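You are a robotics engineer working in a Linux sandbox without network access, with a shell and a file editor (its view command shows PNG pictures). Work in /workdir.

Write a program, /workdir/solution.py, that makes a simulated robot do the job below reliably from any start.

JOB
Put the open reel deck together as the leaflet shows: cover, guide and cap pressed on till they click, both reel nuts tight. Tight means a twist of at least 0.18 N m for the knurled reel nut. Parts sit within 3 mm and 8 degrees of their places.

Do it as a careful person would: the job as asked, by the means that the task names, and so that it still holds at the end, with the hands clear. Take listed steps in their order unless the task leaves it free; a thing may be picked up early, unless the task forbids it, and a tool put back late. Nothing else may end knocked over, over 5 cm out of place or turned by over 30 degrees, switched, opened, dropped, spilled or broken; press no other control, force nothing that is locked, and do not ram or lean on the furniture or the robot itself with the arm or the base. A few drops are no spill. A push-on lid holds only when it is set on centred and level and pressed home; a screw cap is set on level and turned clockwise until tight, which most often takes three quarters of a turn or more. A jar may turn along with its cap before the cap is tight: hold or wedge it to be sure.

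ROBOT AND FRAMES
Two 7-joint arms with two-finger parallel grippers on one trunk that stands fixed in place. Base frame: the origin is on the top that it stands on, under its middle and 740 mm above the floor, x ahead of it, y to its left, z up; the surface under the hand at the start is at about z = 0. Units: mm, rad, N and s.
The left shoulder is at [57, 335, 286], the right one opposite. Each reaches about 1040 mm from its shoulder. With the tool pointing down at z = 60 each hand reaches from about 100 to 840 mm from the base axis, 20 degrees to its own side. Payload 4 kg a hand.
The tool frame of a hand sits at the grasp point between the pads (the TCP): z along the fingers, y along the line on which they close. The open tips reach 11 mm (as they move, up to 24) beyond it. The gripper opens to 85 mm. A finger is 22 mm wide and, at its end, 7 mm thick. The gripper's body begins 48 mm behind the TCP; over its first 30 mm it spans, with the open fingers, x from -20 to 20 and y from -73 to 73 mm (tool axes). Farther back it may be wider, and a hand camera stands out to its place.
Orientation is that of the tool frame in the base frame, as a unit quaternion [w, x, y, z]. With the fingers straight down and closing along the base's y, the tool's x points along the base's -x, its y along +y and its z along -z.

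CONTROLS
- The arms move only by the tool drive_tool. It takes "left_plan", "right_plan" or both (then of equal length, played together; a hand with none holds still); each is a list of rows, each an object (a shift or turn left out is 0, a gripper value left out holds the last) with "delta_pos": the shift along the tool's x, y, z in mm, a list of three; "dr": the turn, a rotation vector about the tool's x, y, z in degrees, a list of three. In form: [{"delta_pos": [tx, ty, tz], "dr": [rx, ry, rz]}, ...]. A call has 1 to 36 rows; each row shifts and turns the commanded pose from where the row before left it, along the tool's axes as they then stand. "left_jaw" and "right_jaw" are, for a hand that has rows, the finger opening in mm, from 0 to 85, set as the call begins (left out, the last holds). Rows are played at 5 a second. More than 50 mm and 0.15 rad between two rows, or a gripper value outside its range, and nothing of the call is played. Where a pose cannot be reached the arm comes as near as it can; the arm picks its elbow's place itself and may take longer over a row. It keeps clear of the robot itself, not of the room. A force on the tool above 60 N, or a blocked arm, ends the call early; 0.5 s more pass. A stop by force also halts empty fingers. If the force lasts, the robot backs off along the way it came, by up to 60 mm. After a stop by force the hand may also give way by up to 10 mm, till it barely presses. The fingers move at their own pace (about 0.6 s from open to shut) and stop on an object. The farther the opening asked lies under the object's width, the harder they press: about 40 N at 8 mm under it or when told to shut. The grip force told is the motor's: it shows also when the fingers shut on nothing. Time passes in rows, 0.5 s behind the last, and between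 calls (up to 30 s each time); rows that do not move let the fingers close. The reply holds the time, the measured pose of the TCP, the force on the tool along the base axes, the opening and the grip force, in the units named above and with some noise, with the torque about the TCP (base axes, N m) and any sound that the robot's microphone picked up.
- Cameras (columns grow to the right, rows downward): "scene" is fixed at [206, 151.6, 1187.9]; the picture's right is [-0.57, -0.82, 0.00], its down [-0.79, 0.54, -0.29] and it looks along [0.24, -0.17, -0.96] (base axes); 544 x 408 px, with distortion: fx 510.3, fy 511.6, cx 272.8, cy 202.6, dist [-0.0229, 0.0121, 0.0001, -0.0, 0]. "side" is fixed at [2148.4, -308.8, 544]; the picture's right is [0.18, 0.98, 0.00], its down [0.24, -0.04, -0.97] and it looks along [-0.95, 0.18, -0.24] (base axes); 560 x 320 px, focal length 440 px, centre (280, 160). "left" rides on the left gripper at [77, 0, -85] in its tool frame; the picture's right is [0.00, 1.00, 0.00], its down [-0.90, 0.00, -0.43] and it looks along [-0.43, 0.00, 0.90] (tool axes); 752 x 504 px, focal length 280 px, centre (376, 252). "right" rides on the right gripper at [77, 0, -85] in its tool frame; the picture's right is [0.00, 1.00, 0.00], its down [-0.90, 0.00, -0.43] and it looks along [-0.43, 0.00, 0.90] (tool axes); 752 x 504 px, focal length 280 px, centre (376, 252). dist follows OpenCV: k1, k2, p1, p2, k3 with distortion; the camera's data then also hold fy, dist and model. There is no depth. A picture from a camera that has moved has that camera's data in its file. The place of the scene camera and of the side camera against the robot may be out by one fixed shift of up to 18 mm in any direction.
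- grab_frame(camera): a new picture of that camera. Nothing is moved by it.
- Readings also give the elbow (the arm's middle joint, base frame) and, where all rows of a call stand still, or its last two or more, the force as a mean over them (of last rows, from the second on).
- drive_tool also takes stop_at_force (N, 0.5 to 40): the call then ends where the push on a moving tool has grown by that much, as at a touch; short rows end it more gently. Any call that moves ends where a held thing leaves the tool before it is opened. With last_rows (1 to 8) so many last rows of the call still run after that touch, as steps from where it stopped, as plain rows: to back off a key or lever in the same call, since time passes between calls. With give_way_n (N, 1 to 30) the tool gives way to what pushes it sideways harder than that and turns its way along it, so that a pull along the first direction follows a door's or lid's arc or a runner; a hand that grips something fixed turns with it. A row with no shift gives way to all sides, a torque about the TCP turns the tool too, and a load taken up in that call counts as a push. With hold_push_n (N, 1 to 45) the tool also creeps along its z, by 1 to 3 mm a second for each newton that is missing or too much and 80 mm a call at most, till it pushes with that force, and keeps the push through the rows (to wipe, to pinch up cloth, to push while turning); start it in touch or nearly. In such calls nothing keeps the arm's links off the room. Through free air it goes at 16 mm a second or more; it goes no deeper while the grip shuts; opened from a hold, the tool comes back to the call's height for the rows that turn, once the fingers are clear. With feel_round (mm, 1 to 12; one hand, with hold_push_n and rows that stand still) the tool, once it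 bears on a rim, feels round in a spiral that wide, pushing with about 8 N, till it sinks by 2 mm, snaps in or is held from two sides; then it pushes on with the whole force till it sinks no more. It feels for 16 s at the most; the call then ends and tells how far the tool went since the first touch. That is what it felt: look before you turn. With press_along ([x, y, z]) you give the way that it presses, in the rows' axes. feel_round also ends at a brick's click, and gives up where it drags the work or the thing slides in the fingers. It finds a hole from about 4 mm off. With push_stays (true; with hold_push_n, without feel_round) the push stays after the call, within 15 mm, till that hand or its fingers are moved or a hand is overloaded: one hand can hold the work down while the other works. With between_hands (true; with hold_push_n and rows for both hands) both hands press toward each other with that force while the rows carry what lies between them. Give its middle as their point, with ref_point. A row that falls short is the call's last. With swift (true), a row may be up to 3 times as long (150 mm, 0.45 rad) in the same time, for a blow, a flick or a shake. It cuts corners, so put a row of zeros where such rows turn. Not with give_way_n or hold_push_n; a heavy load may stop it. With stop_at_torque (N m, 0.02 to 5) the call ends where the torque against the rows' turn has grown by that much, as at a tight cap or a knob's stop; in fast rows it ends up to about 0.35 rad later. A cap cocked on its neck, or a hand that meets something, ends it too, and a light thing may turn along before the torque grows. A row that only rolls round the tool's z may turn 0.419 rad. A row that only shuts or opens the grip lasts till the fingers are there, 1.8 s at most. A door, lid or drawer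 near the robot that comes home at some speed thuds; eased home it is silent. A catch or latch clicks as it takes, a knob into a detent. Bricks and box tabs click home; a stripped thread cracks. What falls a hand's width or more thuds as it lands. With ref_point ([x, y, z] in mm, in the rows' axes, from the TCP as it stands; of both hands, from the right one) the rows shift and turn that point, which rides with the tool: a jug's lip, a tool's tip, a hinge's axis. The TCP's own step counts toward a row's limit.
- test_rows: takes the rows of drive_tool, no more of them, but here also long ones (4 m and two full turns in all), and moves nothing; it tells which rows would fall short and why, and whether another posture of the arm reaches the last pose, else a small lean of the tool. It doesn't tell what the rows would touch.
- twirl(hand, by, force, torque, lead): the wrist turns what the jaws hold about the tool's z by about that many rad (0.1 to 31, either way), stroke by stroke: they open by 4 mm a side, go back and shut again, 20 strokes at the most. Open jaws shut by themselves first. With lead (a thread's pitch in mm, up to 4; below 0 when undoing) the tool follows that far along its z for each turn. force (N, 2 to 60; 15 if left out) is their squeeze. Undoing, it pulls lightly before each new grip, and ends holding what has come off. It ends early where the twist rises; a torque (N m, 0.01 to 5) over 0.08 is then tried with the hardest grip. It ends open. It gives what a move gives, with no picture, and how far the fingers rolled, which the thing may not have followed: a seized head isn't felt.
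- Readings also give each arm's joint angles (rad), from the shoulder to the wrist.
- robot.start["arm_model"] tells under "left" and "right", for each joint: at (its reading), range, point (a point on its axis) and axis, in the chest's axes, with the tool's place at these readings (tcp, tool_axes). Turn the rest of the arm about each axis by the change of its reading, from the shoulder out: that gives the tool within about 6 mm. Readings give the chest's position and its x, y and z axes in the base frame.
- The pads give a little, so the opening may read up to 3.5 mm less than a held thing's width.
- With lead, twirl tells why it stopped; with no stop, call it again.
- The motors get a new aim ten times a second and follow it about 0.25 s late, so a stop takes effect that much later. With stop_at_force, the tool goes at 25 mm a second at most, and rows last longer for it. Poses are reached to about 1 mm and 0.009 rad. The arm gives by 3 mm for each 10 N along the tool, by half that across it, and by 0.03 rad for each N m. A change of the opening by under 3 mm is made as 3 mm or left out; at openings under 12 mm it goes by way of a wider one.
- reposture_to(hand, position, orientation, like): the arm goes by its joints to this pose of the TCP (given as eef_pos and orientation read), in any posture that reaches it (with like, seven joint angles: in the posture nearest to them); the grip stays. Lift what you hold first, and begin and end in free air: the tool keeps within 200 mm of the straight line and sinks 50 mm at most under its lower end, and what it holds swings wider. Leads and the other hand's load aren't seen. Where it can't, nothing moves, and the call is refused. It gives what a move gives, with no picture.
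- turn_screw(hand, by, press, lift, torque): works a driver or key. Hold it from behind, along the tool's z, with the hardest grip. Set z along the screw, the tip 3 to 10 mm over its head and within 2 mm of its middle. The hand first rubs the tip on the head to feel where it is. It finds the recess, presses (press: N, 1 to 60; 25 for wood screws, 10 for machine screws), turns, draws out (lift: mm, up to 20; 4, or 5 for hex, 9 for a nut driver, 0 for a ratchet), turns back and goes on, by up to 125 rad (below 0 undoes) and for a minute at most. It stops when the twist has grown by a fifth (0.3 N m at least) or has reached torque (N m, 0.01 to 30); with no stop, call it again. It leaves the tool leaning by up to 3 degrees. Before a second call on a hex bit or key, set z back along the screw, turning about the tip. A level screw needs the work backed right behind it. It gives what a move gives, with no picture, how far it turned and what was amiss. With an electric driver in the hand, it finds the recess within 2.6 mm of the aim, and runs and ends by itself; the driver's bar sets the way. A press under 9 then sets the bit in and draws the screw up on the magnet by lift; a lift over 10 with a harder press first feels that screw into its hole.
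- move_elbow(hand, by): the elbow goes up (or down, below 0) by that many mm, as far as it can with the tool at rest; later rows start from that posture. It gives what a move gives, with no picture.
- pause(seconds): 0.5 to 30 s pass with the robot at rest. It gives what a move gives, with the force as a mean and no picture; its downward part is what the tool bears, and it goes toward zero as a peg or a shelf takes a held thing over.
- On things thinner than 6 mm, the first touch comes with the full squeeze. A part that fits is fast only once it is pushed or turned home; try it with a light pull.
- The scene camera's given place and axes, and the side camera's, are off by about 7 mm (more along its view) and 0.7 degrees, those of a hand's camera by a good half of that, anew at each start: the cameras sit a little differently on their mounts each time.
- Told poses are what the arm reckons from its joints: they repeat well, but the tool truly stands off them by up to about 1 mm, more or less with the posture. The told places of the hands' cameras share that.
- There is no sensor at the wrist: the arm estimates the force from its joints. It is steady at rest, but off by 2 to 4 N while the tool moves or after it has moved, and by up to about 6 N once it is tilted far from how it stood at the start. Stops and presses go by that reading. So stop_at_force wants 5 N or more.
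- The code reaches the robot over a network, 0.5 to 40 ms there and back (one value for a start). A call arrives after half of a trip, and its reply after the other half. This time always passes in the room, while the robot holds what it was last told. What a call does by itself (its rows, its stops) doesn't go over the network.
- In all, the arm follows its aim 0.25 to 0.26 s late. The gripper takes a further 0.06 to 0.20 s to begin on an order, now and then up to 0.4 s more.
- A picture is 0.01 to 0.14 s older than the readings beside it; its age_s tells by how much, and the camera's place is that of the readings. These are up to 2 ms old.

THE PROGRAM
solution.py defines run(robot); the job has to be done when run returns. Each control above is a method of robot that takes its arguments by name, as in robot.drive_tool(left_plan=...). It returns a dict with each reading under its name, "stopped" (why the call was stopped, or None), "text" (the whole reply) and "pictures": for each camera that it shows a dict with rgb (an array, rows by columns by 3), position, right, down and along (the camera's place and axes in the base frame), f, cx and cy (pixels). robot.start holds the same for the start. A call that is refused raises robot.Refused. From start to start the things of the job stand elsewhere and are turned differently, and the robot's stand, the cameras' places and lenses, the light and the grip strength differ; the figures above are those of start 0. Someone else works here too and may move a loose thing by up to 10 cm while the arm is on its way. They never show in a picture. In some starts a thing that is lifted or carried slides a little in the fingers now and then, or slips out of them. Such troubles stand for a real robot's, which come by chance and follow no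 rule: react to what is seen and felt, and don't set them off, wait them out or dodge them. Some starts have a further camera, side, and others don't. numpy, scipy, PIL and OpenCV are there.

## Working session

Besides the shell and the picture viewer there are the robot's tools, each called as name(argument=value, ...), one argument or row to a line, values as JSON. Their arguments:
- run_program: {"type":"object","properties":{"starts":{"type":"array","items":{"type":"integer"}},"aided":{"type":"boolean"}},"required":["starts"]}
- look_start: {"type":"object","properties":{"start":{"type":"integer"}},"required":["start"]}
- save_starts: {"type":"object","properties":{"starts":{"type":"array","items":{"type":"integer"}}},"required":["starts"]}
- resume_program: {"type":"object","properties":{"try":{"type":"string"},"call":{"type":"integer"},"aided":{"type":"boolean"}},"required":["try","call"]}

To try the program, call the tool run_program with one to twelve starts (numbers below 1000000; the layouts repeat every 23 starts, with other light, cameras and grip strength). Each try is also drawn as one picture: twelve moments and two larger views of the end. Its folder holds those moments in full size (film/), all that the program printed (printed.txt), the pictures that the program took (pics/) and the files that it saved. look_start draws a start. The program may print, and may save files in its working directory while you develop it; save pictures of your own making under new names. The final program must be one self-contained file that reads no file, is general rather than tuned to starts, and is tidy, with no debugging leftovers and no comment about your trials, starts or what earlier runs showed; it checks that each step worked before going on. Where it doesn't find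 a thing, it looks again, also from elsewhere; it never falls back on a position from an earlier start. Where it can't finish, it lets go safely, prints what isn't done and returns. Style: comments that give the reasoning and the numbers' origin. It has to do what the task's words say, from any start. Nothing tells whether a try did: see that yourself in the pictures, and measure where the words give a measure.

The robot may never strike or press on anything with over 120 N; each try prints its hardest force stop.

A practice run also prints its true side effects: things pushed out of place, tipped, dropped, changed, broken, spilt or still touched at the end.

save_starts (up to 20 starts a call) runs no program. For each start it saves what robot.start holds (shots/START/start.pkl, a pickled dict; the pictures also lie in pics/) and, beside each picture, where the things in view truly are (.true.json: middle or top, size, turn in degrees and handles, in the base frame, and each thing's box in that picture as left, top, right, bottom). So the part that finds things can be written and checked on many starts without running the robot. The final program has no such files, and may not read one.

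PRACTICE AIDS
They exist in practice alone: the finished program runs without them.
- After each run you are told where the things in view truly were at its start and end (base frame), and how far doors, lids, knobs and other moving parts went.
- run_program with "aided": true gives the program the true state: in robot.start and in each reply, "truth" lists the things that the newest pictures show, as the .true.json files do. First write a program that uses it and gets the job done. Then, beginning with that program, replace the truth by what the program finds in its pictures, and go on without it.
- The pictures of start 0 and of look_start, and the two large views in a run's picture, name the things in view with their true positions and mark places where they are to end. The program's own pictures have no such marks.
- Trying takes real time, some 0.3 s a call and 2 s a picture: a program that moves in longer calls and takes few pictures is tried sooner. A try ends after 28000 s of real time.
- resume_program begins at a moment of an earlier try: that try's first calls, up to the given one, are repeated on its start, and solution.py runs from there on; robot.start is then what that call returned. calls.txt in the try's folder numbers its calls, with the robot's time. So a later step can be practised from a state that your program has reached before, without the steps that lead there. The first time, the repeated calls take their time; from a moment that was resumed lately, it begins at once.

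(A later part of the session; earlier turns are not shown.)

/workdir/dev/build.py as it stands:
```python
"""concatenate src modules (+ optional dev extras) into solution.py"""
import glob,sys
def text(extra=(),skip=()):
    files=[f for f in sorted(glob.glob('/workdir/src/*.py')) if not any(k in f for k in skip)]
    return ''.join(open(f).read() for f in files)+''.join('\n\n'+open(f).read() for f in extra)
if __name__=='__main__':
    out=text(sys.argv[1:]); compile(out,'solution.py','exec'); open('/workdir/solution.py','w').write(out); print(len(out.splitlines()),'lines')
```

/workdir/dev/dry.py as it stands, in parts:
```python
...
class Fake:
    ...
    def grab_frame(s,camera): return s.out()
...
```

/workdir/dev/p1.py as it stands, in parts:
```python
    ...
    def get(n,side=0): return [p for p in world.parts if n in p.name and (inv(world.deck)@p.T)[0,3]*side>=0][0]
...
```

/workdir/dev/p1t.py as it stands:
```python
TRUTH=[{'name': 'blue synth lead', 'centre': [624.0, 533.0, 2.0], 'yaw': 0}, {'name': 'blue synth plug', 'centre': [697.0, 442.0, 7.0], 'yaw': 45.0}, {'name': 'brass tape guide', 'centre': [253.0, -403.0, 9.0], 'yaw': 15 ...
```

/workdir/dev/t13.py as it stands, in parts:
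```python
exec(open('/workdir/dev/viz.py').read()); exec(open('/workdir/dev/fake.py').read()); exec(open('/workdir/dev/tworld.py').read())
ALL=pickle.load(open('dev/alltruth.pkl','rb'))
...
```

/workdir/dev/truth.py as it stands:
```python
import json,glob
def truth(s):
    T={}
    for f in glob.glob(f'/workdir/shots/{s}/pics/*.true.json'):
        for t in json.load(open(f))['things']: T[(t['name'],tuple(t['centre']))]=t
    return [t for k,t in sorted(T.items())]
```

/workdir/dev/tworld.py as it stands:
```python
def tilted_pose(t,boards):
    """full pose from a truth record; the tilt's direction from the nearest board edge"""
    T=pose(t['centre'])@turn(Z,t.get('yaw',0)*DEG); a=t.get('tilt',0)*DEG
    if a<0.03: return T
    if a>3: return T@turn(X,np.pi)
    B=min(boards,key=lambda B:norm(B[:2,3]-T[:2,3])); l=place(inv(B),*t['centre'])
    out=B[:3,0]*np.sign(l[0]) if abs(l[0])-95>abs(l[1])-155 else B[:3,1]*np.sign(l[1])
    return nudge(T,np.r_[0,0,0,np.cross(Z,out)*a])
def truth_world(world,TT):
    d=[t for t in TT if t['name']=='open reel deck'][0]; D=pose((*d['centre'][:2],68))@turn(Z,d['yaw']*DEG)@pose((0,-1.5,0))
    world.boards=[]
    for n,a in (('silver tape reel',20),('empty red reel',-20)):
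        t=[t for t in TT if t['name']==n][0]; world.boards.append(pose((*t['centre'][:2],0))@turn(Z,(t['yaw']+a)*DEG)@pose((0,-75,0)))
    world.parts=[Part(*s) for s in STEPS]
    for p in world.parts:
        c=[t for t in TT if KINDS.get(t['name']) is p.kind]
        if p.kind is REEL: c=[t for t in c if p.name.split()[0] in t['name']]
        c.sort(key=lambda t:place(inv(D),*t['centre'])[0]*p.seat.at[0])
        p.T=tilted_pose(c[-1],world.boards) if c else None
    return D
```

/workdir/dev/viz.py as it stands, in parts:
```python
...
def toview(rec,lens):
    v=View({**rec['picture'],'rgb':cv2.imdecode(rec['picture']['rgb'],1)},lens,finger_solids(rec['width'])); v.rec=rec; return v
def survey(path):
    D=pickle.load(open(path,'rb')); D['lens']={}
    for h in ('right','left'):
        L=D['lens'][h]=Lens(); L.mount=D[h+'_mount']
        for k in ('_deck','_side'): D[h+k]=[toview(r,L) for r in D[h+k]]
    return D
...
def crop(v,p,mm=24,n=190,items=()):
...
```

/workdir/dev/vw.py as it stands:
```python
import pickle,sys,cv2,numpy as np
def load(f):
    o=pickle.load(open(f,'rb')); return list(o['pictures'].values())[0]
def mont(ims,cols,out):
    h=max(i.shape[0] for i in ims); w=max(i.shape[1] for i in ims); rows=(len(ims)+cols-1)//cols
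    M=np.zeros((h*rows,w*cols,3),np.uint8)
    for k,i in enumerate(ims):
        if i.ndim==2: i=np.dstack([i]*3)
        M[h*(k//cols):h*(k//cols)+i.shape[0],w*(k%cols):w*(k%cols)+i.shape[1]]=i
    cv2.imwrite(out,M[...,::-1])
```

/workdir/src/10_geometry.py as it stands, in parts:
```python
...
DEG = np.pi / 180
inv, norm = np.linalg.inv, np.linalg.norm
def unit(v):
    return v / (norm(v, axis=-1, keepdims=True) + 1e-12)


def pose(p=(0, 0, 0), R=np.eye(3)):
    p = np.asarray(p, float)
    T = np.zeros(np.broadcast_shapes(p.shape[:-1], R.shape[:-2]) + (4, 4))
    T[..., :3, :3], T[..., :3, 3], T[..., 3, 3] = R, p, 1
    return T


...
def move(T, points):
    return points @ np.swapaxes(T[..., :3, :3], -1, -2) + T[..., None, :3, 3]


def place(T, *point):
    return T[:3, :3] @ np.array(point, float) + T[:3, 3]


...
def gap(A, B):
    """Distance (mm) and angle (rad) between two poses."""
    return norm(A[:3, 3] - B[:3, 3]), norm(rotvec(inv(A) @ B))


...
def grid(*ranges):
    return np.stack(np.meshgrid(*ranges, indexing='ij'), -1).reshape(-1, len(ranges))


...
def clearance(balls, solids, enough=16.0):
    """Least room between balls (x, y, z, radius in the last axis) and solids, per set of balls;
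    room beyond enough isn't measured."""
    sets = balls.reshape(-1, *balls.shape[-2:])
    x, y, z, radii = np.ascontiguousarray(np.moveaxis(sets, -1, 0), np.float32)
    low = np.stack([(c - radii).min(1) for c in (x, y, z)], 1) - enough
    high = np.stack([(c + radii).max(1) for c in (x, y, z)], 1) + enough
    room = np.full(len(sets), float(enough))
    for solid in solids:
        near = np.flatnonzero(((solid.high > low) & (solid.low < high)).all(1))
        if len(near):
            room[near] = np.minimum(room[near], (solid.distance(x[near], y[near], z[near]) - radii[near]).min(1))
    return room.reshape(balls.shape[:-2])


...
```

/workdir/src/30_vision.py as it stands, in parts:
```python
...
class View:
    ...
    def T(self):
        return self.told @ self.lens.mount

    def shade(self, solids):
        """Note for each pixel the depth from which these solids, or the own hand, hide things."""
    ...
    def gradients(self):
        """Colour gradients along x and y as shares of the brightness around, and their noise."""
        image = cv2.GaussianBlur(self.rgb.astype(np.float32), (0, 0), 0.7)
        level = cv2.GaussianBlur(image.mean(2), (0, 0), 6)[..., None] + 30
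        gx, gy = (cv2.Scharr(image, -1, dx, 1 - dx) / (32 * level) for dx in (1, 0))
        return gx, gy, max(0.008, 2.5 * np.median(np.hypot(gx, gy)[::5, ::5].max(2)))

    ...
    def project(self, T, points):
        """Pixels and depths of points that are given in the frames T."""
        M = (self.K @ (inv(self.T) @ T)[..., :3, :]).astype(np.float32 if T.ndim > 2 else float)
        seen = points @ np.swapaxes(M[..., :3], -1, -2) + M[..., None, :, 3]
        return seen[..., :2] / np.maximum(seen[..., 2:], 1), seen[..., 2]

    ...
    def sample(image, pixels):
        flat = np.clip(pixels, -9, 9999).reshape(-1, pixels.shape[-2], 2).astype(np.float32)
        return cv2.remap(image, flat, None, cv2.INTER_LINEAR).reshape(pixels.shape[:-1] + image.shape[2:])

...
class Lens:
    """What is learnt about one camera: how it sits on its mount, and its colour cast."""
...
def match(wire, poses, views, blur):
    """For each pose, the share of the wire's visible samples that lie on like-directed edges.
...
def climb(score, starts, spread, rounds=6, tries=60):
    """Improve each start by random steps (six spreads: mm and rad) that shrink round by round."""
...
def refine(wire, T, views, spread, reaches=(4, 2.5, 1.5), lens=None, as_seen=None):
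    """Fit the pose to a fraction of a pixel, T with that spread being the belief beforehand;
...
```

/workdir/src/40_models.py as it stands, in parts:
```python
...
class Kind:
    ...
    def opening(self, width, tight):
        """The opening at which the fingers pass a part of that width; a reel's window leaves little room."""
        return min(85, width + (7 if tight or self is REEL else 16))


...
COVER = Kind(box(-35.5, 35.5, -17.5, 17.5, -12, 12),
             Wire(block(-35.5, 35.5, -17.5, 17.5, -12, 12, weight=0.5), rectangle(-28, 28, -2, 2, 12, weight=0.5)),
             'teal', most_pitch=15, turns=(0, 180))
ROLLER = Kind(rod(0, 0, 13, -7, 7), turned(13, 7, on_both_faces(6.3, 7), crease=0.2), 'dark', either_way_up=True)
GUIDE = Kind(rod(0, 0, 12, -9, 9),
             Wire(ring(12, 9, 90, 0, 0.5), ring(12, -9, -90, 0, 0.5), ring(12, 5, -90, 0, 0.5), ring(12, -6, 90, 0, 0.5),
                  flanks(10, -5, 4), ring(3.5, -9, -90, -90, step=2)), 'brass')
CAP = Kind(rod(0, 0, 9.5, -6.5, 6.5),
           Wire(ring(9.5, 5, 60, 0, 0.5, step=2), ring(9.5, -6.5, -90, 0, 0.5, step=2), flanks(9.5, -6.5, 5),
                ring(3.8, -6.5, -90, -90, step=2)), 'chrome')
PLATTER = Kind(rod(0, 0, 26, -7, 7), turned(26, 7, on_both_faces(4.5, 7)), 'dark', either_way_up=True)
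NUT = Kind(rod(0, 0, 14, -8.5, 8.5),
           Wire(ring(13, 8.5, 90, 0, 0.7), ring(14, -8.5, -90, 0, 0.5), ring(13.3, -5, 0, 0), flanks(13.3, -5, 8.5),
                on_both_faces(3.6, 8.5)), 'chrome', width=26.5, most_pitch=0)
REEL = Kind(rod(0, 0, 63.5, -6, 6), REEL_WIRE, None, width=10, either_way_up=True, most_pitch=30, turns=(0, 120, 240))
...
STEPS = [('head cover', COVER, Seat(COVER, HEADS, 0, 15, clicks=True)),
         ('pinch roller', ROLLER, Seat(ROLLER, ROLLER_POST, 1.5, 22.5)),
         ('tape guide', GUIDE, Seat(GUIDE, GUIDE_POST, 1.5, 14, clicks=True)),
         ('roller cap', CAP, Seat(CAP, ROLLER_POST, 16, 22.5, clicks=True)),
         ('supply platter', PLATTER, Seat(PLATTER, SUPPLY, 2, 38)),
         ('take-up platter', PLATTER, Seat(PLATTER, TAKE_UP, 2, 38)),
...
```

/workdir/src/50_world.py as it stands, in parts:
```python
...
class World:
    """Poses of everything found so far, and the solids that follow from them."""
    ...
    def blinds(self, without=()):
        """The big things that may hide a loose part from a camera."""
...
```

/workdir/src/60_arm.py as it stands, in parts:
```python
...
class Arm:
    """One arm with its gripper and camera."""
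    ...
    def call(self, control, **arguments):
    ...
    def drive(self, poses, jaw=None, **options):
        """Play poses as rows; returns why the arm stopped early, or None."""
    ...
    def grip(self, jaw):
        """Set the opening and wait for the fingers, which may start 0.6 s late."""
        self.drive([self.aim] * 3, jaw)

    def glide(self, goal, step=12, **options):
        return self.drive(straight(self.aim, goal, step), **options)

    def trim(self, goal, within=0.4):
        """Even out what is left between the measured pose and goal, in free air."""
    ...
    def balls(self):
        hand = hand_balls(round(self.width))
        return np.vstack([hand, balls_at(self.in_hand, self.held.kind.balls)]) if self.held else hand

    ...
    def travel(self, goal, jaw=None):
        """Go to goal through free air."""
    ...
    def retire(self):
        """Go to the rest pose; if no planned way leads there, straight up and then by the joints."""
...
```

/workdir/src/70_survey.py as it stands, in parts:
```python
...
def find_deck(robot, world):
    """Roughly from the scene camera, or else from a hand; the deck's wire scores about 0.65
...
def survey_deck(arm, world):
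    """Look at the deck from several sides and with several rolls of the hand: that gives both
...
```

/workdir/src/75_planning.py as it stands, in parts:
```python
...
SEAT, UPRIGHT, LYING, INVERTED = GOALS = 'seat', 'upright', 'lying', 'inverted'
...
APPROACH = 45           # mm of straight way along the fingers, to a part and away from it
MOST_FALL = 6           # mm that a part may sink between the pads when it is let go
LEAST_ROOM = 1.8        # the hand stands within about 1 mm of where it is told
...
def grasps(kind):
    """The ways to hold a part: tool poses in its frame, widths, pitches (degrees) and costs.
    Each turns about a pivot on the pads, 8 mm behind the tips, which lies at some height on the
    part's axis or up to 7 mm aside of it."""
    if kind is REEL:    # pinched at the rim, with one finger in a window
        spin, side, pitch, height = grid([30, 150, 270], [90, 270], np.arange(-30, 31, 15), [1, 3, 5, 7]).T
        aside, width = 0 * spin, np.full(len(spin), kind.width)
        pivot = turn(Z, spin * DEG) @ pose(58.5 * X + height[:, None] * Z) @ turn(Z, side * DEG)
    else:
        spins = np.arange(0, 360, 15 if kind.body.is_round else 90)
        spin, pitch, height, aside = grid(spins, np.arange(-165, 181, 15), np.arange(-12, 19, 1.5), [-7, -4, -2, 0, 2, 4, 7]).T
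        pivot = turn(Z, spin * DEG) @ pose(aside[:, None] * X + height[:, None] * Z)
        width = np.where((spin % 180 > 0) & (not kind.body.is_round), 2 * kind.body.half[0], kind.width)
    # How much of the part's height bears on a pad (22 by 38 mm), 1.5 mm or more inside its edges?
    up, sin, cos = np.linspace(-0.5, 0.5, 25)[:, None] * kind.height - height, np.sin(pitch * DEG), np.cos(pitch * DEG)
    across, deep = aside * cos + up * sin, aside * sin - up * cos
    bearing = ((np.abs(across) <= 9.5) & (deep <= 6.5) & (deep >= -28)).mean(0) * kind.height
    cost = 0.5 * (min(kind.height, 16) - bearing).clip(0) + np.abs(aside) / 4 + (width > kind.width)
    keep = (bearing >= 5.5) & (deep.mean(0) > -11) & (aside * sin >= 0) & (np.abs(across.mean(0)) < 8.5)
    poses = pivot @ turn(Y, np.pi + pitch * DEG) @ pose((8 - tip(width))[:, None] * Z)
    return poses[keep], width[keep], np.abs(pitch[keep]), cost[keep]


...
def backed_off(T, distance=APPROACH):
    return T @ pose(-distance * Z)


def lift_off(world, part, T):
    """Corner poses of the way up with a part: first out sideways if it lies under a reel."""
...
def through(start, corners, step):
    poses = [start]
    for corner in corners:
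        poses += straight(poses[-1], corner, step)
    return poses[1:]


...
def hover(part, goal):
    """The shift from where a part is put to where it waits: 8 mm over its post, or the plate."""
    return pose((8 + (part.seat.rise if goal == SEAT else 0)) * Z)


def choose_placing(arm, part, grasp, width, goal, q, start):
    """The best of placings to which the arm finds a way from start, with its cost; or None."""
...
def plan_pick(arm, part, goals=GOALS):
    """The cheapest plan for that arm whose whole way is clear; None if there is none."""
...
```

```bash
cd /workdir && sed -i 's/\[-7, -4, -2, 0, 2, 4, 7\]/[-7.5, -5.5, -3, 0, 3, 5.5, 7.5]/; s/up to 7 mm aside/up to 7.5 mm aside/; s/^MOST_FALL = 6 /MOST_FALL = 8 /' src/75_planning.py && python3 dev/t13.py 14 6 18
cat > dev/p2.py <<'EOF'
import pickle, time
np.set_printoptions(precision=1,suppress=True,linewidth=200)
KINDS={'head cover':COVER,'rubber pinch roller':ROLLER,'brass tape guide':GUIDE,'roller cap':CAP,'reel platter':PLATTER,'knurled reel nut':NUT,'silver tape reel':REEL,'empty red reel':REEL}
REC=[]
def say(arm,what,G=None):
    r=arm.reply; extra=[l for l in r['text'].split('\n') if not l.startswith(('left_','right_','time','chest','hardest','stops so')) and 'joints allow' not in l]
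    s=''
    if G is not None:
        P=inv(arm.deck)@arm.T@inv(G); s=f'part {P[:3,3]} tilt {np.degrees(P[:2,2])}'
    print(f'  {what}: {s} F {arm.force} w {arm.width} t {r["time"]:.0f} | {r["stopped"] or ""} | {extra or ""}')
def snap(arm,part,tag,P=None):
    r=arm.robot.grab_frame(camera=arm.hand); picture=r['pictures'][arm.hand]
    REC.append(dict(picture={**picture,'rgb':cv2.imencode('.png',picture['rgb'])[1]},hand=arm.hand,width=arm.width,truth=r.get('truth'),name=part.name,tag=tag,P=P,tool=arm.T,deck=arm.deck,mount=arm.lens.mount))
    c=[t for t in r['truth'] if KINDS.get(t['name']) is part.kind]
    if c and P is not None:
        t=min(c,key=lambda t:norm(np.array(t['centre'])-P[:3,3])); return t
def job(world,part):
    kind=part.kind
    arms=sorted(world.arms,key=lambda a:-a.chain.shoulder[1]*(part.T[1,3]-world.deck[1,3]))
    for k in range(5):
        plan=plan_pick(arms[0],part) or plan_pick(arms[1],part)
        if plan is None: print('NO PLAN',part.name); return
        arm=plan.arm; arms.sort(key=lambda a:a is not arm); arms[1].retire(); G=plan.grasp; T=plan.T
        print(part.name,arm.hand,plan.goal,'pitch',round(np.degrees(np.arccos(np.clip(-G[2,2],-1,1)))),'skew',round(gap(T,part.T@G)[1]/DEG),'cost',round(plan.cost))
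        arm.travel(backed_off(T),plan.opening); t=snap(arm,part,'before',part.T)
        if k and t: print('   staged truth',np.array(t['centre'])-part.T[:3,3],t['tilt'])
        arm.glide(backed_off(T,12)); arm.trim(backed_off(T,12))
        if arm.glide(T,5,stop_at_force=10): say(arm,'approach')
        arm.trim(T); arm.grip(0); arm.grip(0); say(arm,'gripped')
        up=through(arm.aim,lift_off(world,part,T),8); arm.drive(up); part.T=None; arm.held=part; arm.in_hand=inv(G)
        P,_=choose_placing(arm,part,G,plan.width,plan.goal,arm.q,arm.aim)
        over=hover(part,plan.goal)@P@G
        arm.travel(pose(20*Z)@over); arm.glide(over); arm.drive([over]*2); arm.trim(over,0.25)
        t=snap(arm,part,'hover',arm.T@inv(G))
        if t: print('   held truth-told',np.array(t['centre'])-(arm.T@inv(G))[:3,3],t['tilt'])
        if plan.goal!=SEAT:
            arm.glide(P@G,2,stop_at_force=6); say(arm,'set down',G)
        else:
            arm.glide(pose(-4*Z)@P@G,2,stop_at_force=8); say(arm,'down',G)
            high=(inv(P)@arm.T@inv(G))[2,3]
            if kind is not NUT:
                if high>3.5:
                    arm.drive([arm.aim]*8,hold_push_n=10,feel_round=4,press_along=arm.aim[2,:3].__neg__().tolist()); say(arm,'feel',G)
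                for f in ((20,30,40) if part.seat.clicks else (8,)):
                    arm.drive([arm.aim]*8,hold_push_n=f,press_along=(-arm.aim[2,:3]).tolist()); say(arm,f'push {f}',G)
                    if 'heard' in arm.reply['text']: break
            else:
                arm.held=None
                for j in range(4):
                    arm.call('twirl',hand=arm.hand,by=6.3*4,lead=1.0,torque=0.25,force=15); say(arm,'twirl',G)
                    if 'no stop' not in arm.reply['text'] and j>0: break
        snap(arm,part,'home',P)
        arm.held=None; arm.grip(kind.opening(plan.width,True)); arm.glide(backed_off(arm.aim))
        part.T=P.copy()
        t=snap(arm,part,'after',P)
        if t: print('   truth',place(inv(arm.deck),*t['centre']),t['yaw'],t['tilt'])
        if plan.goal==SEAT: return
        part.T[2,3]-=move(P,kind.balls[:,:3])[:,2].min()-arm.deck[2,3]
def run(robot):
    world=World(); world.arms=[Arm(robot,h,world) for h in ('right','left')]
    for arm in world.arms: arm.retire()
    find_deck(robot,world)
    for arm in world.arms:
        survey_deck(arm,world); arm.retire()
    d=[t for t in robot.start['truth'] if t['name']=='open reel deck'][0]
    TT=[T for T in TRUTHS.values() if any(t['name']==d['name'] and t['centre']==d['centre'] and t['yaw']==d['yaw'] for t in T) and all(t in T for t in [{k:u[k] for k in ('name','centre','yaw','tilt')} for u in robot.start['truth'] if u['name'] in KINDS])][0]
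    D=truth_world(world,TT)
    for p in world.parts:
        arm=world.arms[int(p.T[1,3]>world.deck[1,3])]; p.T[:2,3]+=arm.deck[:2,3]-D[:2,3]
    for part in world.parts:
        try: job(world,part)
        except Trouble as e:
            print('TROUBLE',e)
            for a in world.arms: a.held=None; a.grip(60)
    for arm in world.arms: arm.retire()
    pickle.dump(REC,open('rec.pkl','wb'))
EOF
python3 - <<'EOF'
import pickle
A=pickle.load(open('/workdir/dev/alltruth.pkl','rb'))
names=('open reel deck','head cover','rubber pinch roller','brass tape guide','roller cap','reel platter','knurled reel nut','silver tape reel','empty red reel')
open('/workdir/dev/p1t.py','w').write('TRUTHS='+repr({s:[{k:t.get(k,0) for k in ('name','centre','yaw','tilt')} for t in A[s] if t['name'] in names] for s in A}))
EOF
python3 dev/build.py dev/p1t.py dev/tworld.py dev/p2.py
```

```text
14 cover l0/0 c0 | roller l0/0 c4 | guide r30/30 c6 | cap l165/15I c31 f0 l135/45L c25 f6 l60/30U c19 f5 l0/0 c2 | platter r15/14 c5 | platter l15/15 c6 | reel r0/0 c0 | reel l0/0 c0 | nut r0/27 c4 | nut l0/10s c11 [3s]
6 cover l0/0 c3 | roller l15/15 c5 | guide r90/13L c21 f0 r60/30U c15 (noplace) | cap r0/0 c3 | platter r0/0 c2 | platter l0/0 c3 | reel r0/0 c0 | reel l0/0 c0 | nut r0/0 c1 | nut l15/15U c12 f0 l0/0 c1 [5s]
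18 cover l0/10s c9 | roller l15/15 c5 | guide r90/6L c19 f0 r60/30U c15 f1 r0/0 c1 | cap r15/15 c6 | platter l0/0 c2 (noplace) | platter l15/15 c5 | reel r0/0 c0 | reel l0/0 c0 | nut r30/30U c13 f0 r0/0 c2 | nut l0/0 c1 [3s]
1273 lines
```

run_program(
  starts=[11],
  aided=true,
)

```text
start 11: the program ran to its end; ended at 843 s after 360 calls; force stops 0; side effects: none; picture: runs/013_start11/film.png
truly, at the start (base frame, mm): open reel deck middle [474.0, -2.0, 53.0], turned 42.0 degrees; reel platter middle [341.0, -318.0, 16.0], turned 74.0 degrees; silver tape reel middle [206.0, -148.0, 50.0], turned 24.0 degrees; reel platter middle [834.0, 284.0, 7.0], turned 69.0 degrees; empty red reel middle [644.0, 277.0, 50.0], turned 64.0 degrees; rubber pinch roller middle [661.0, 372.0, 16.0], turned -28.0 degrees; knurled reel nut middle [204.0, -245.0, 18.0], turned 5.0 degrees; knurled reel nut middle [735.0, 207.0, 18.0], turned -38.0 degrees; roller cap middle [289.0, -426.0, 7.0], turned 132.0 degrees; brass tape guide middle [253.0, -403.0, 9.0], turned 157.0 degrees; head cover middle [594.0, 195.0, 21.0], turned 170.0 degrees; blue synth lead middle [624.0, 533.0, 2.0]; green synth lead middle [656.0, 566.0, 2.0]; white synth lead middle [689.0, 598.0, 2.0]; reel board middle [258.0, -202.0, 27.0], turned 44.0 degrees; blue synth plug middle [697.0, 442.0, 7.0], turned 45.0 degrees
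truly, at the end (base frame, mm): open reel deck middle [474.0, -2.0, 53.0], turned 42.0 degrees; reel platter middle [383.0, -20.0, 77.0], turned 163.0 degrees; silver tape reel middle [383.0, -20.0, 90.0], turned 162.0 degrees; reel platter middle [502.0, 87.0, 77.0], turned -153.0 degrees; empty red reel middle [502.0, 87.0, 90.0], turned 43.0 degrees; rubber pinch roller middle [577.0, 0.0, 77.0], turned 87.0 degrees; knurled reel nut middle [383.0, -20.0, 105.0], turned 135.0 degrees; knurled reel nut middle [520.0, 126.0, 77.0], turned 96.0 degrees; roller cap middle [577.0, 1.0, 91.0], turned -68.0 degrees; brass tape guide middle [216.0, -359.0, 9.0], turned 140.0 degrees; head cover middle [511.0, -43.0, 80.0], turned 42.0 degrees; blue synth lead middle [624.0, 533.0, 2.0]; reel deck leaflet middle [253.0, 232.0, 133.0], turned 51.0 degrees; green synth lead middle [656.0, 566.0, 2.0]
|  | 
  push 8: part [81.1 49.4 20.1] tilt [0.3 0.4] F [0.  1.4 6.6] w 8.1 t 459 |  | 
   truth [80.6 49.5 20.6] 42.0 0
supply nut right upright pitch 45 skew 0 cost 15
  gripped:  F [-1.1 -1.9  0.5] w 24.9 t 484 |  | 
   held truth-told [-1.2  0.1 -1. ] 0
  set down: part [-124.8  -44.7    8.7] tilt [ 0.1 -0.1] F [-1.6 -1.9 -0.4] w 24.9 t 497 |  | 
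   truth [-125.5  -44.3    8.3] 13.0 0
supply nut right seat pitch 0 skew 0 cost 2
   staged truth [-0.9  0.2 -0.4] 0
  gripped:  F [-0.4 -0.4  1.1] w 24.9 t 513 |  | 
   held truth-told [ 0.3 -0.6 -0.5] 0
  down: part [-80.   49.6  42.4] tilt [ 0.1 -0. ] F [-0.7 -1.6  0.4] w 24.9 t 530 | stopped in row 9 (right hand): the force on the tool changed by as much as was asked; the commanded pose now lies on the row's line, as far along as the tool got | ["stopped in row 9 (right hand): the force on the tool changed by as much as was asked; the commanded pose now lies on the row's line, as far along as the tool got"]
  twirl: part [-79.5  48.9  39.8] tilt [0.  0.6] F [-0.5 -0.7 -0.2] w 37.5 t 593 |  | ['fingers rolled: 16.232', 'strokes: 6']
  twirl: part [-80.   49.4  37.5] tilt [0.4 0.5] F [-0.4 -1.8  0.1] w 37.5 t 665 |  | ['fingers rolled: 15.708', 'strokes: 6']
   truth [-79.8  49.3  36.2] 135.0 0
take-up nut left upright pitch 0 skew 0 cost 9
  gripped:  F [0.9 0.7 2.4] w 24.0 t 738 |  | 
   held truth-told [ 0.3  0.7 -0.8] 0
  set down: part [-125.5  -44.8    7.7] tilt [ 0.1 -0.1] F [0.5 0.8 0.4] w 24.0 t 756 |  | 
   truth [-126.6  -40.7    7.2] 27.0 0
take-up nut left seat pitch 0 skew 0 cost 2
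   staged truth [-4.1  2.1 -1.1] 0
  gripped:  F [0.1 1.6 1.6] w 24.9 t 778 |  | 
   held truth-told [-1.6  1.  -1.2] 0
  down: part [79.3 49.2 47. ] tilt [-0.3  0.3] F [-1.5  1.   0.7] w 24.9 t 792 | stopped in row 7 (left hand): the force on the tool changed by as much as was asked; the commanded pose now lies on the row's line, as far along as the tool got | ["stopped in row 7 (left hand): the force on the tool changed by as much as was asked; the commanded pose now lies on the row's line, as far along as the tool got"]
  twirl: part [90.6 48.1 50.8] tilt [-1.3 -0.1] F [0.2 0.9 0.2] w 17.7 t 814 | the grip shut on nothing | ['fingers rolled: 3.491', 'strokes: 2', 'stopped: the grip shut on nothing']
  twirl: part [88.5 43.8 48.1] tilt [-1.3 -0.4] F [0.  0.7 0.7] w 0.0 t 835 | the grip shut on nothing | ['fingers rolled: 3.142', 'strokes: 2', 'stopped: the grip shut on nothing']
   truth [120.8  67.    7.7] 96.0 0
```

```bash
cd /workdir && sed -E 's/the force on the tool changed by as much as was asked; the commanded pose now lies on the row.s line, as far along as the tool got/TOUCH/g' runs/013_start11/printed.txt | head -70
```

```text
leaflet 0.6680252408720756
right deck [475.3  -2.9  68.8] [ 0.  -0.  42.2] 0.9584664536741214 [-4.2 -0.2 -1.2] [ 0.1 -0.  -0. ]
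left deck [475.5  -4.8  69.5] [-0.1  0.1 42.2] 0.8618219037871033 [-3.6 -0.3 -0.9] [-0.1  0.2 -0.4]
head cover left seat pitch 15 skew 0 cost 6
  gripped:  F [0.4 1.5 0.5] w 71.1 t 136 |  | 
   held truth-told [ 0.8 -1.1  0.3] 1
  down: part [  0.6 -52.1  11.9] tilt [ 0.  -0.6] F [-1.2  2.8  0.4] w 71.1 t 155 | stopped in row 14 (left hand): TOUCH | ["stopped in row 14 (left hand): TOUCH"]
  push 20: part [  0.6 -52.3  11.5] tilt [-0.1 -0.4] F [-6.2  7.4 19.3] w 71.1 t 157 |  | 
  push 30: part [  0.9 -51.6  10.5] tilt [-0.  -0.5] F [-10.6  12.2  29.5] w 70.8 t 159 |  | ['heard: snap']
   truth [  0.7 -52.1  10.4] 42.0 0
pinch roller left seat pitch 0 skew 0 cost 2
  gripped:  F [-0.7 -0.6  1.4] w 26.1 t 180 |  | 
   held truth-told [-2.2 -0.1  0.2] 0
  down: part [ 78.  -63.8  27.8] tilt [ 0.3 -0.1] F [ 1.2  1.  -0.1] w 26.1 t 195 | stopped in row 9 (left hand): TOUCH | ["stopped in row 9 (left hand): TOUCH"]
  feel: part [ 79.6 -65.9   7.2] tilt [ 0.2 -0.3] F [-0.3  1.3  0.6] w 26.1 t 202 | stopped in row 8 (left hand): it sank and bears again, or is held from two sides; the commanded pose is now the measured one | ['the left tool went since the first touch: [1.7, -0.4, -14.4]', 'stopped in row 8 (left hand): it sank and bears again, or is held from two sides; the commanded pose is now the measured one']
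  push 8: part [ 79.6 -65.9   7.1] tilt [ 0.2 -0.3] F [-3.   3.1  8. ] w 26.1 t 204 |  | 
   truth [ 78.4 -64.6   7.6] 87.0 0
tape guide right seat pitch 15 skew 0 cost 4
  gripped:  F [ 0.1 -0.9  0.4] w 0.0 t 229 |  | 
TROUBLE the tape guide left the fingers
roller cap right seat pitch 15 skew 0 cost 5
  gripped:  F [-1.  -0.4  0.2] w 18.9 t 257 |  | 
   held truth-told [-0.4 -0.4 -1.4] 1
  down: part [ 77.8 -65.2  24.4] tilt [-0.1  0.3] F [ 0.4 -2.   2.2] w 18.9 t 276 | stopped in row 10 (right hand): TOUCH | ["stopped in row 10 (right hand): TOUCH"]
  push 20: part [ 77.7 -65.5  23.2] tilt [-0.5  0.6] F [-4.3 -6.4 19. ] w 18.9 t 278 |  | ['heard: snap']
   truth [ 78.1 -65.4  22.2] -68.0 0
supply platter right seat pitch 0 skew 0 cost 2
  gripped:  F [-1.1 -1.5 -0.8] w 51.9 t 299 |  | 
   held truth-told [0.4 0.4 0.5] 0
  down: part [-79.6  49.7   8.1] tilt [-0.1  0.1] F [-0.9 -0.7  4.8] w 51.9 t 318 |  | 
  push 8: part [-79.5  49.6   8.1] tilt [-0.1  0.1] F [-1.2 -1.3  7. ] w 51.9 t 320 |  | 
   truth [-79.8  49.3   8.2] 163.0 0
take-up platter left seat pitch 15 skew 0 cost 5
  gripped:  F [ 0.6  0.7 -0.5] w 51.9 t 348 |  | 
   held truth-told [-0.5  0.7 -0.3] 0
  down: part [80.7 50.1  7.7] tilt [ 0.1 -0.2] F [-0.2  0.3  4.2] w 51.9 t 367 |  | 
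  push 8: part [80.7 50.1  7.7] tilt [ 0.1 -0.2] F [-1.6  1.1  9. ] w 51.9 t 369 |  | 
   truth [80.6 50.9  7.6] -153.0 0
silver reel right seat pitch 0 skew 0 cost 0
  gripped:  F [-1.  -0.3  1.3] w 8.1 t 396 |  | 
   held truth-told [0.3 0.1 0.3] 0
  down: part [-80.6  49.8  20.8] tilt [-0.1 -0.1] F [-0.9 -1.3  1.1] w 8.1 t 414 | stopped in row 18 (right hand): TOUCH | ["stopped in row 18 (right hand): TOUCH"]
  push 8: part [-79.6  49.9  20.2] tilt [-0.6  0.1] F [-2.1 -1.6  6.3] w 8.1 t 417 |  | 
   truth [-79.8  49.3  21.2] 162.0 0
red reel left seat pitch 0 skew 0 cost 0
  gripped:  F [1.2 2.1 0.1] w 8.1 t 442 |  | 
   held truth-told [-0.2  0.1 -0.5] 0
  down: part [80.5 49.7 20.7] tilt [0.1 0.3] F [0.3 0.8 3.8] w 8.1 t 457 |  | 
  push 8: part [81.1 49.4 20.1] tilt [0.3 0.4] F [0.  1.4 6.6] w 8.1 t 459 |  | 
   truth [80.6 49.5 20.6] 42.0 0
supply nut right upright pitch 45 skew 0 cost 15
  gripped:  F [-1.1 -1.9  0.5] w 24.9 t 484 |  | 
   held truth-told [-1.2  0.1 -1. ] 0
  set down: part [-124.8  -44.7    8.7] tilt [ 0.1 -0.1] F [-1.6 -1.9 -0.4] w 24.9 t 497 |  | 
   truth [-125.5  -44.3    8.3] 13.0 0
supply nut right seat pitch 0 skew 0 cost 2
   staged truth [-0.9  0.2 -0.4] 0
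  gripped:  F [-0.4 -0.4  1.1] w 24.9 t 513 |  | 
   held truth-told [ 0.3 -0.6 -0.5] 0
  down: part [-80.   49.6  42.4] tilt [ 0.1 -0. ] F [-0.7 -1.6  0.4] w 24.9 t 530 | stopped in row 9 (right hand): TOUCH | ["stopped in row 9 (right hand): TOUCH"]
  twirl: part [-79.5  48.9  39.8] tilt [0.  0.6] F [-0.5 -0.7 -0.2] w 37.5 t 593 |  | ['fingers rolled: 16.232', 'strokes: 6']
  twirl: part [-80.   49.4  37.5] tilt [0.4 0.5] F [-0.4 -1.8  0.1] w 37.5 t 665 |  | ['fingers rolled: 15.708', 'strokes: 6']
   truth [-79.8  49.3  36.2] 135.0 0
take-up nut left upright pitch 0 skew 0 cost 9
  gripped:  F [0.9 0.7 2.4] w 24.0 t 738 |  | 
   held truth-told [ 0.3  0.7 -0.8] 0
  set down: part [-125.5  -44.8    7.7] tilt [ 0.1 -0.1] F [0.5 0.8 0.4] w 24.0 t 756 |  | 
   truth [-126.6  -40.7    7.2] 27.0 0
take-up nut left seat pitch 0 skew 0 cost 2
   staged truth [-4.1  2.1 -1.1] 0
```

View /workdir/runs/013_start11/film.png

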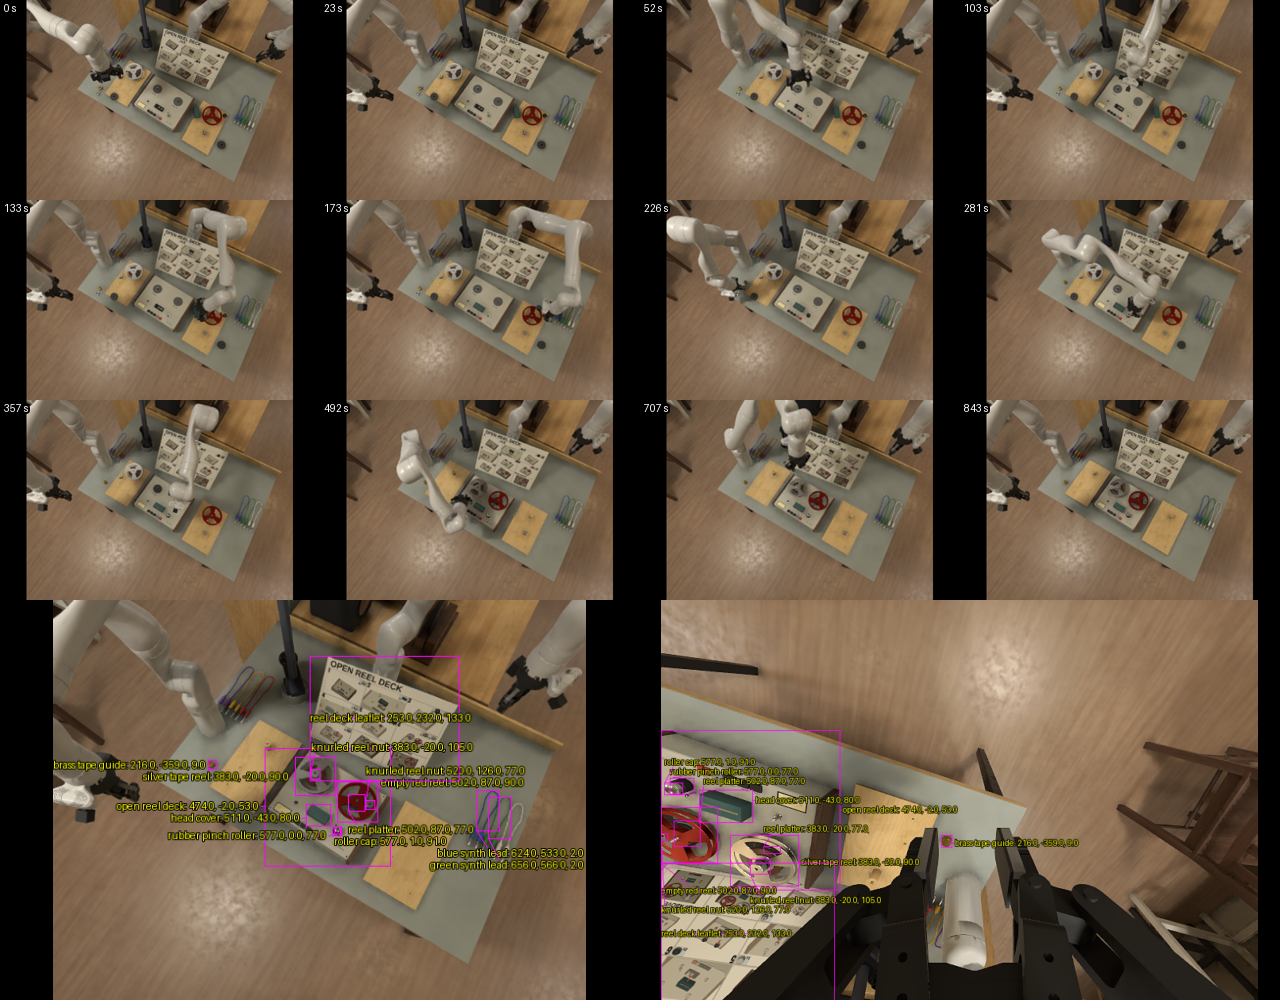

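```bash
cd /workdir && cat > dev/t17.py <<'EOF'
exec(open('/workdir/dev/viz.py').read())
R=pickle.load(open(sys.argv[1],'rb')); ims=[]
for r in R:
    if r['name']=='tape guide': print(r['tag'],[t['centre'] for t in r['truth'] if 'guide' in t['name']])
    L=Lens(); L.mount=r['mount']; v=toview(r,L); kind=[k for n,k,s in STEPS if n==r['name']][0]
    if r['tag'] in ('before','hover','after') and kind is not REEL:
        a=crop(v,r['P'][:3,3],max(26,kind.body.half[0]*1.4),190); cv2.putText(a,r['name'][-8:]+' '+r['tag'],(2,12),0,0.4,(255,255,0)); ims.append(a)
mont(ims,7,'v/a.png')
EOF
python3 dev/t17.py runs/013_start11/rec.pkl
```

```text
before [[216.0, -359.0, 9.0]]
```

View /workdir/v/a.png

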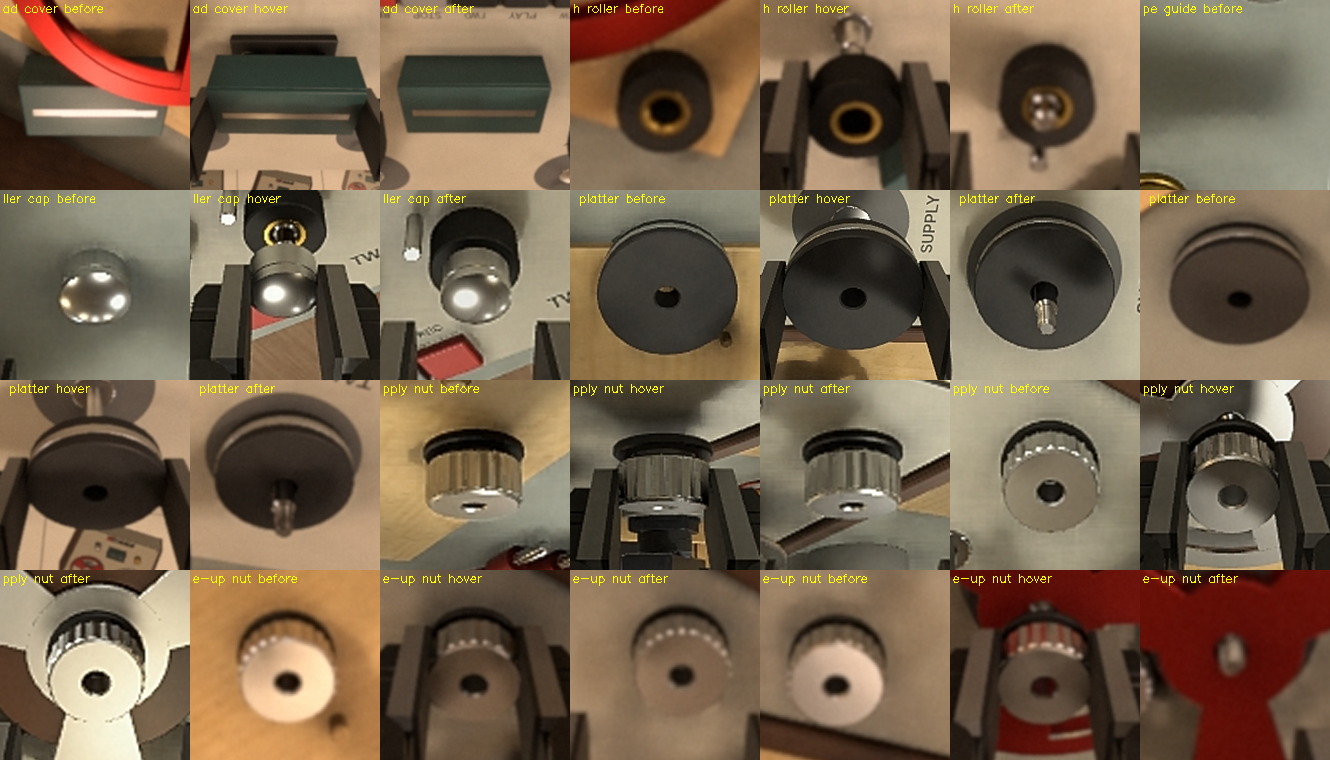

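```bash
cd /workdir && cat > dev/closeset.py <<'EOF'
exec(open('/workdir/dev/tworld.py').read())
def closeset(starts=(0,3,5,6,7,9,14,15,18,20,21)):
    for s in starts:
        D=survey(f'/workdir/runs/010_start{s}/survey.pkl'); w=World(); deck=truth_world(w,D['truth']); w.deck=D['left_T']
        for h in ('right','left'):
            for name,T,recs in D[h+'_close']:
                kind=KINDS[name]; p=min([p for p in w.parts if p.kind is kind and p.T is not None],key=lambda p:norm(p.T[:3,3]-T[:3,3]))
                P=p.T.copy(); P[:3,3]+=D[h+'_T'][:3,3]-deck[:3,3]
                views=[toview(r,D['lens'][h]) for r in recs]
                for v in views: v.shade(w.blinds())
                yield s,h,p,P,views,w,D
EOF
cat > dev/t18.py <<'EOF'
exec(open('/workdir/dev/viz.py').read()); exec(open('/workdir/dev/closeset.py').read())
acc={}
for s,h,p,P,views,w,D in closeset():
    kind=p.kind
    if kind is COVER or P[2,2]<0.99: continue
    best,sc=climb(lambda T:match(kind.wire,T,views,1.5),[P],np.array([1,1,0.01,0,0,0]))
    T,share=refine(kind.wire,best[0],views,(2,2,0.05,0.001,0.001,0))
    R=kind.body.half[0]; H=kind.height/2
    rs=np.arange(1,R+3,0.1); zs=np.arange(-H-3,H+3,0.1); g=grid(zs,rs); a=np.arange(0,360,10)*DEG
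    for v in views:
        gx,gy,n=v.gradients()
        pts=np.stack([g[:,1:]*np.cos(a),g[:,1:]*np.sin(a),g[:,:1]+0*a],-1); tn=np.stack([-np.sin(a),np.cos(a),0*a],-1)
        px,d=v.project(T,pts.reshape(-1,3)); al=unit(v.project(T,(pts+0.1*tn).reshape(-1,3))[0]-px); px=px.reshape(len(g),-1,2); al=al.reshape(px.shape)
        e=np.concatenate([norm(v.sample(gx,px[i:i+20000])*al[i:i+20000,:,1:]-v.sample(gy,px[i:i+20000])*al[i:i+20000,:,:1],axis=2) for i in range(0,len(px),20000)])
        m=np.sqrt(e).mean(1).reshape(len(zs),len(rs)); k=p.name.split()[-1]
        acc.setdefault(k,[0,rs,zs])[0]+=m
ims=[]
for k,(m,rs,zs) in acc.items():
    from scipy.ndimage import maximum_filter
    pk=np.argwhere((m==maximum_filter(m,9))&(m>m.min()+0.5*np.ptp(m))); print(k,[(round(rs[j],1),round(zs[i],1),round(m[i,j]/m.max(),2)) for i,j in pk])
    im=cv2.resize(np.uint8(255*((m-m.min())/np.ptp(m))**2)[::-1],None,fx=1.5,fy=1.5); ims.append(im)
mont(ims,3,'v/a.png')
EOF
python3 dev/t18.py | sed 's/np.float64//g; s/np.float32//g'
```

```text
platter [((1.0), (-1.5), (0.64)), ((28.5), (1.5), (0.6)), ((26.5), (4.7), (0.83)), ((4.6), (6.2), (1.0))]
nut [((13.1), (-11.0), (0.62)), ((11.4), (-7.5), (0.57)), ((1.0), (1.4), (0.67)), ((3.3), (6.9), (1.0)), ((12.2), (7.2), (0.67)), ((1.0), (11.4), (0.64))]
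cap [((1.0), (-9.5), (0.83)), ((1.6), (-9.5), (0.83)), ((3.0), (-9.5), (0.87)), ((9.2), (-7.9), (0.71)), ((1.0), (-5.4), (0.78)), ((10.2), (-4.4), (0.69)), ((7.3), (-1.8), (0.84)), ((5.1), (1.7), (0.71)), ((9.3), (4.1), (1.0)), ((3.9), (6.5), (0.69)), ((7.3), (7.9), (0.85)), ((6.4), (9.4), (0.84))]
guide [((2.1), (-12.0), (0.73)), ((3.4), (-9.5), (0.7)), ((11.9), (-9.4), (0.77)), ((6.4), (-3.7), (0.68)), ((7.4), (-1.6), (0.69)), ((13.4), (4.1), (0.67)), ((11.8), (8.1), (1.0))]
roller [((12.5), (-8.2), (0.63)), ((13.1), (-6.0), (0.62)), ((1.4), (-4.5), (0.63)), ((1.0), (-1.8), (0.64)), ((5.3), (3.4), (0.83)), ((4.4), (5.8), (1.0)), ((12.9), (5.8), (0.64)), ((6.7), (6.3), (0.83)), ((5.4), (8.6), (0.81))]
```

View /workdir/v/a.png

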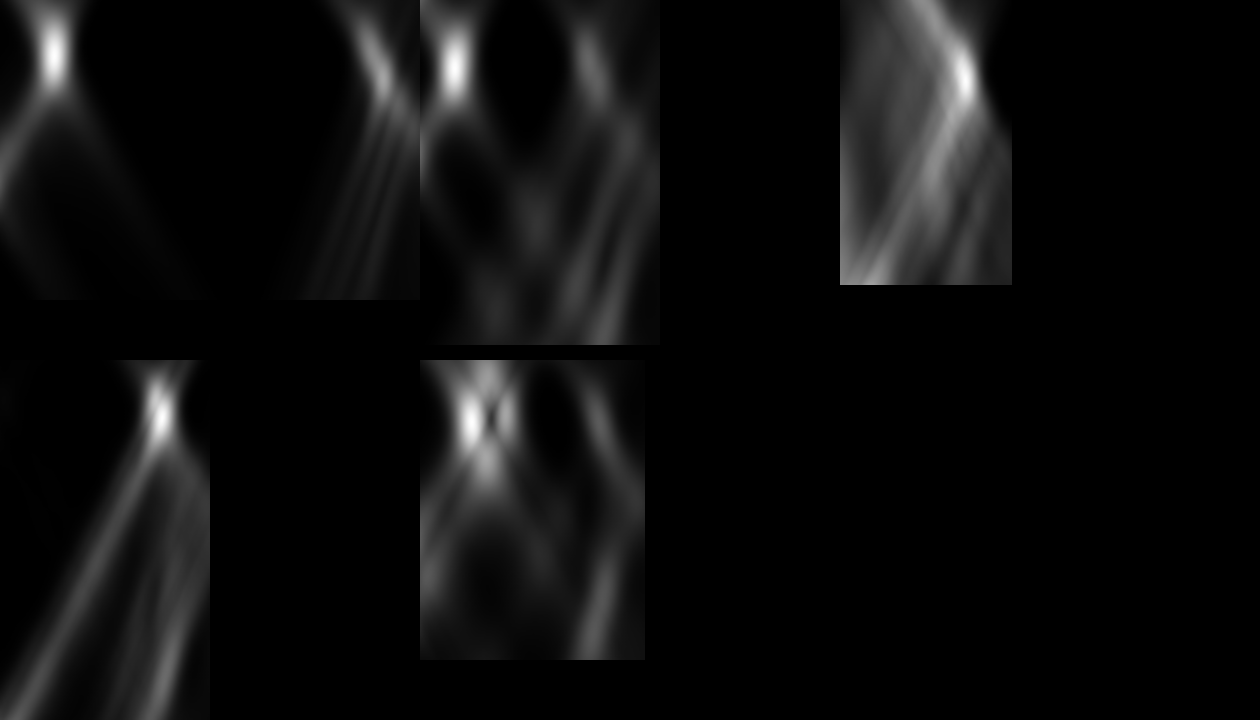

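```bash
cd /workdir && cat > dev/t19.py <<'EOF'
exec(open('/workdir/dev/viz.py').read()); exec(open('/workdir/dev/closeset.py').read())
ims=[]
for s,h,p,P,views,w,D in closeset((6,18,20,14,9,3)):
    if P[2,2]<0.9 and p.kind in (GUIDE,CAP,ROLLER,NUT):
        for v in views: ims.append(crop(v,P[:3,3],20,250))
mont(ims,6,'v/a.png')
EOF
python3 dev/t19.py
```

```text
(no output)
```

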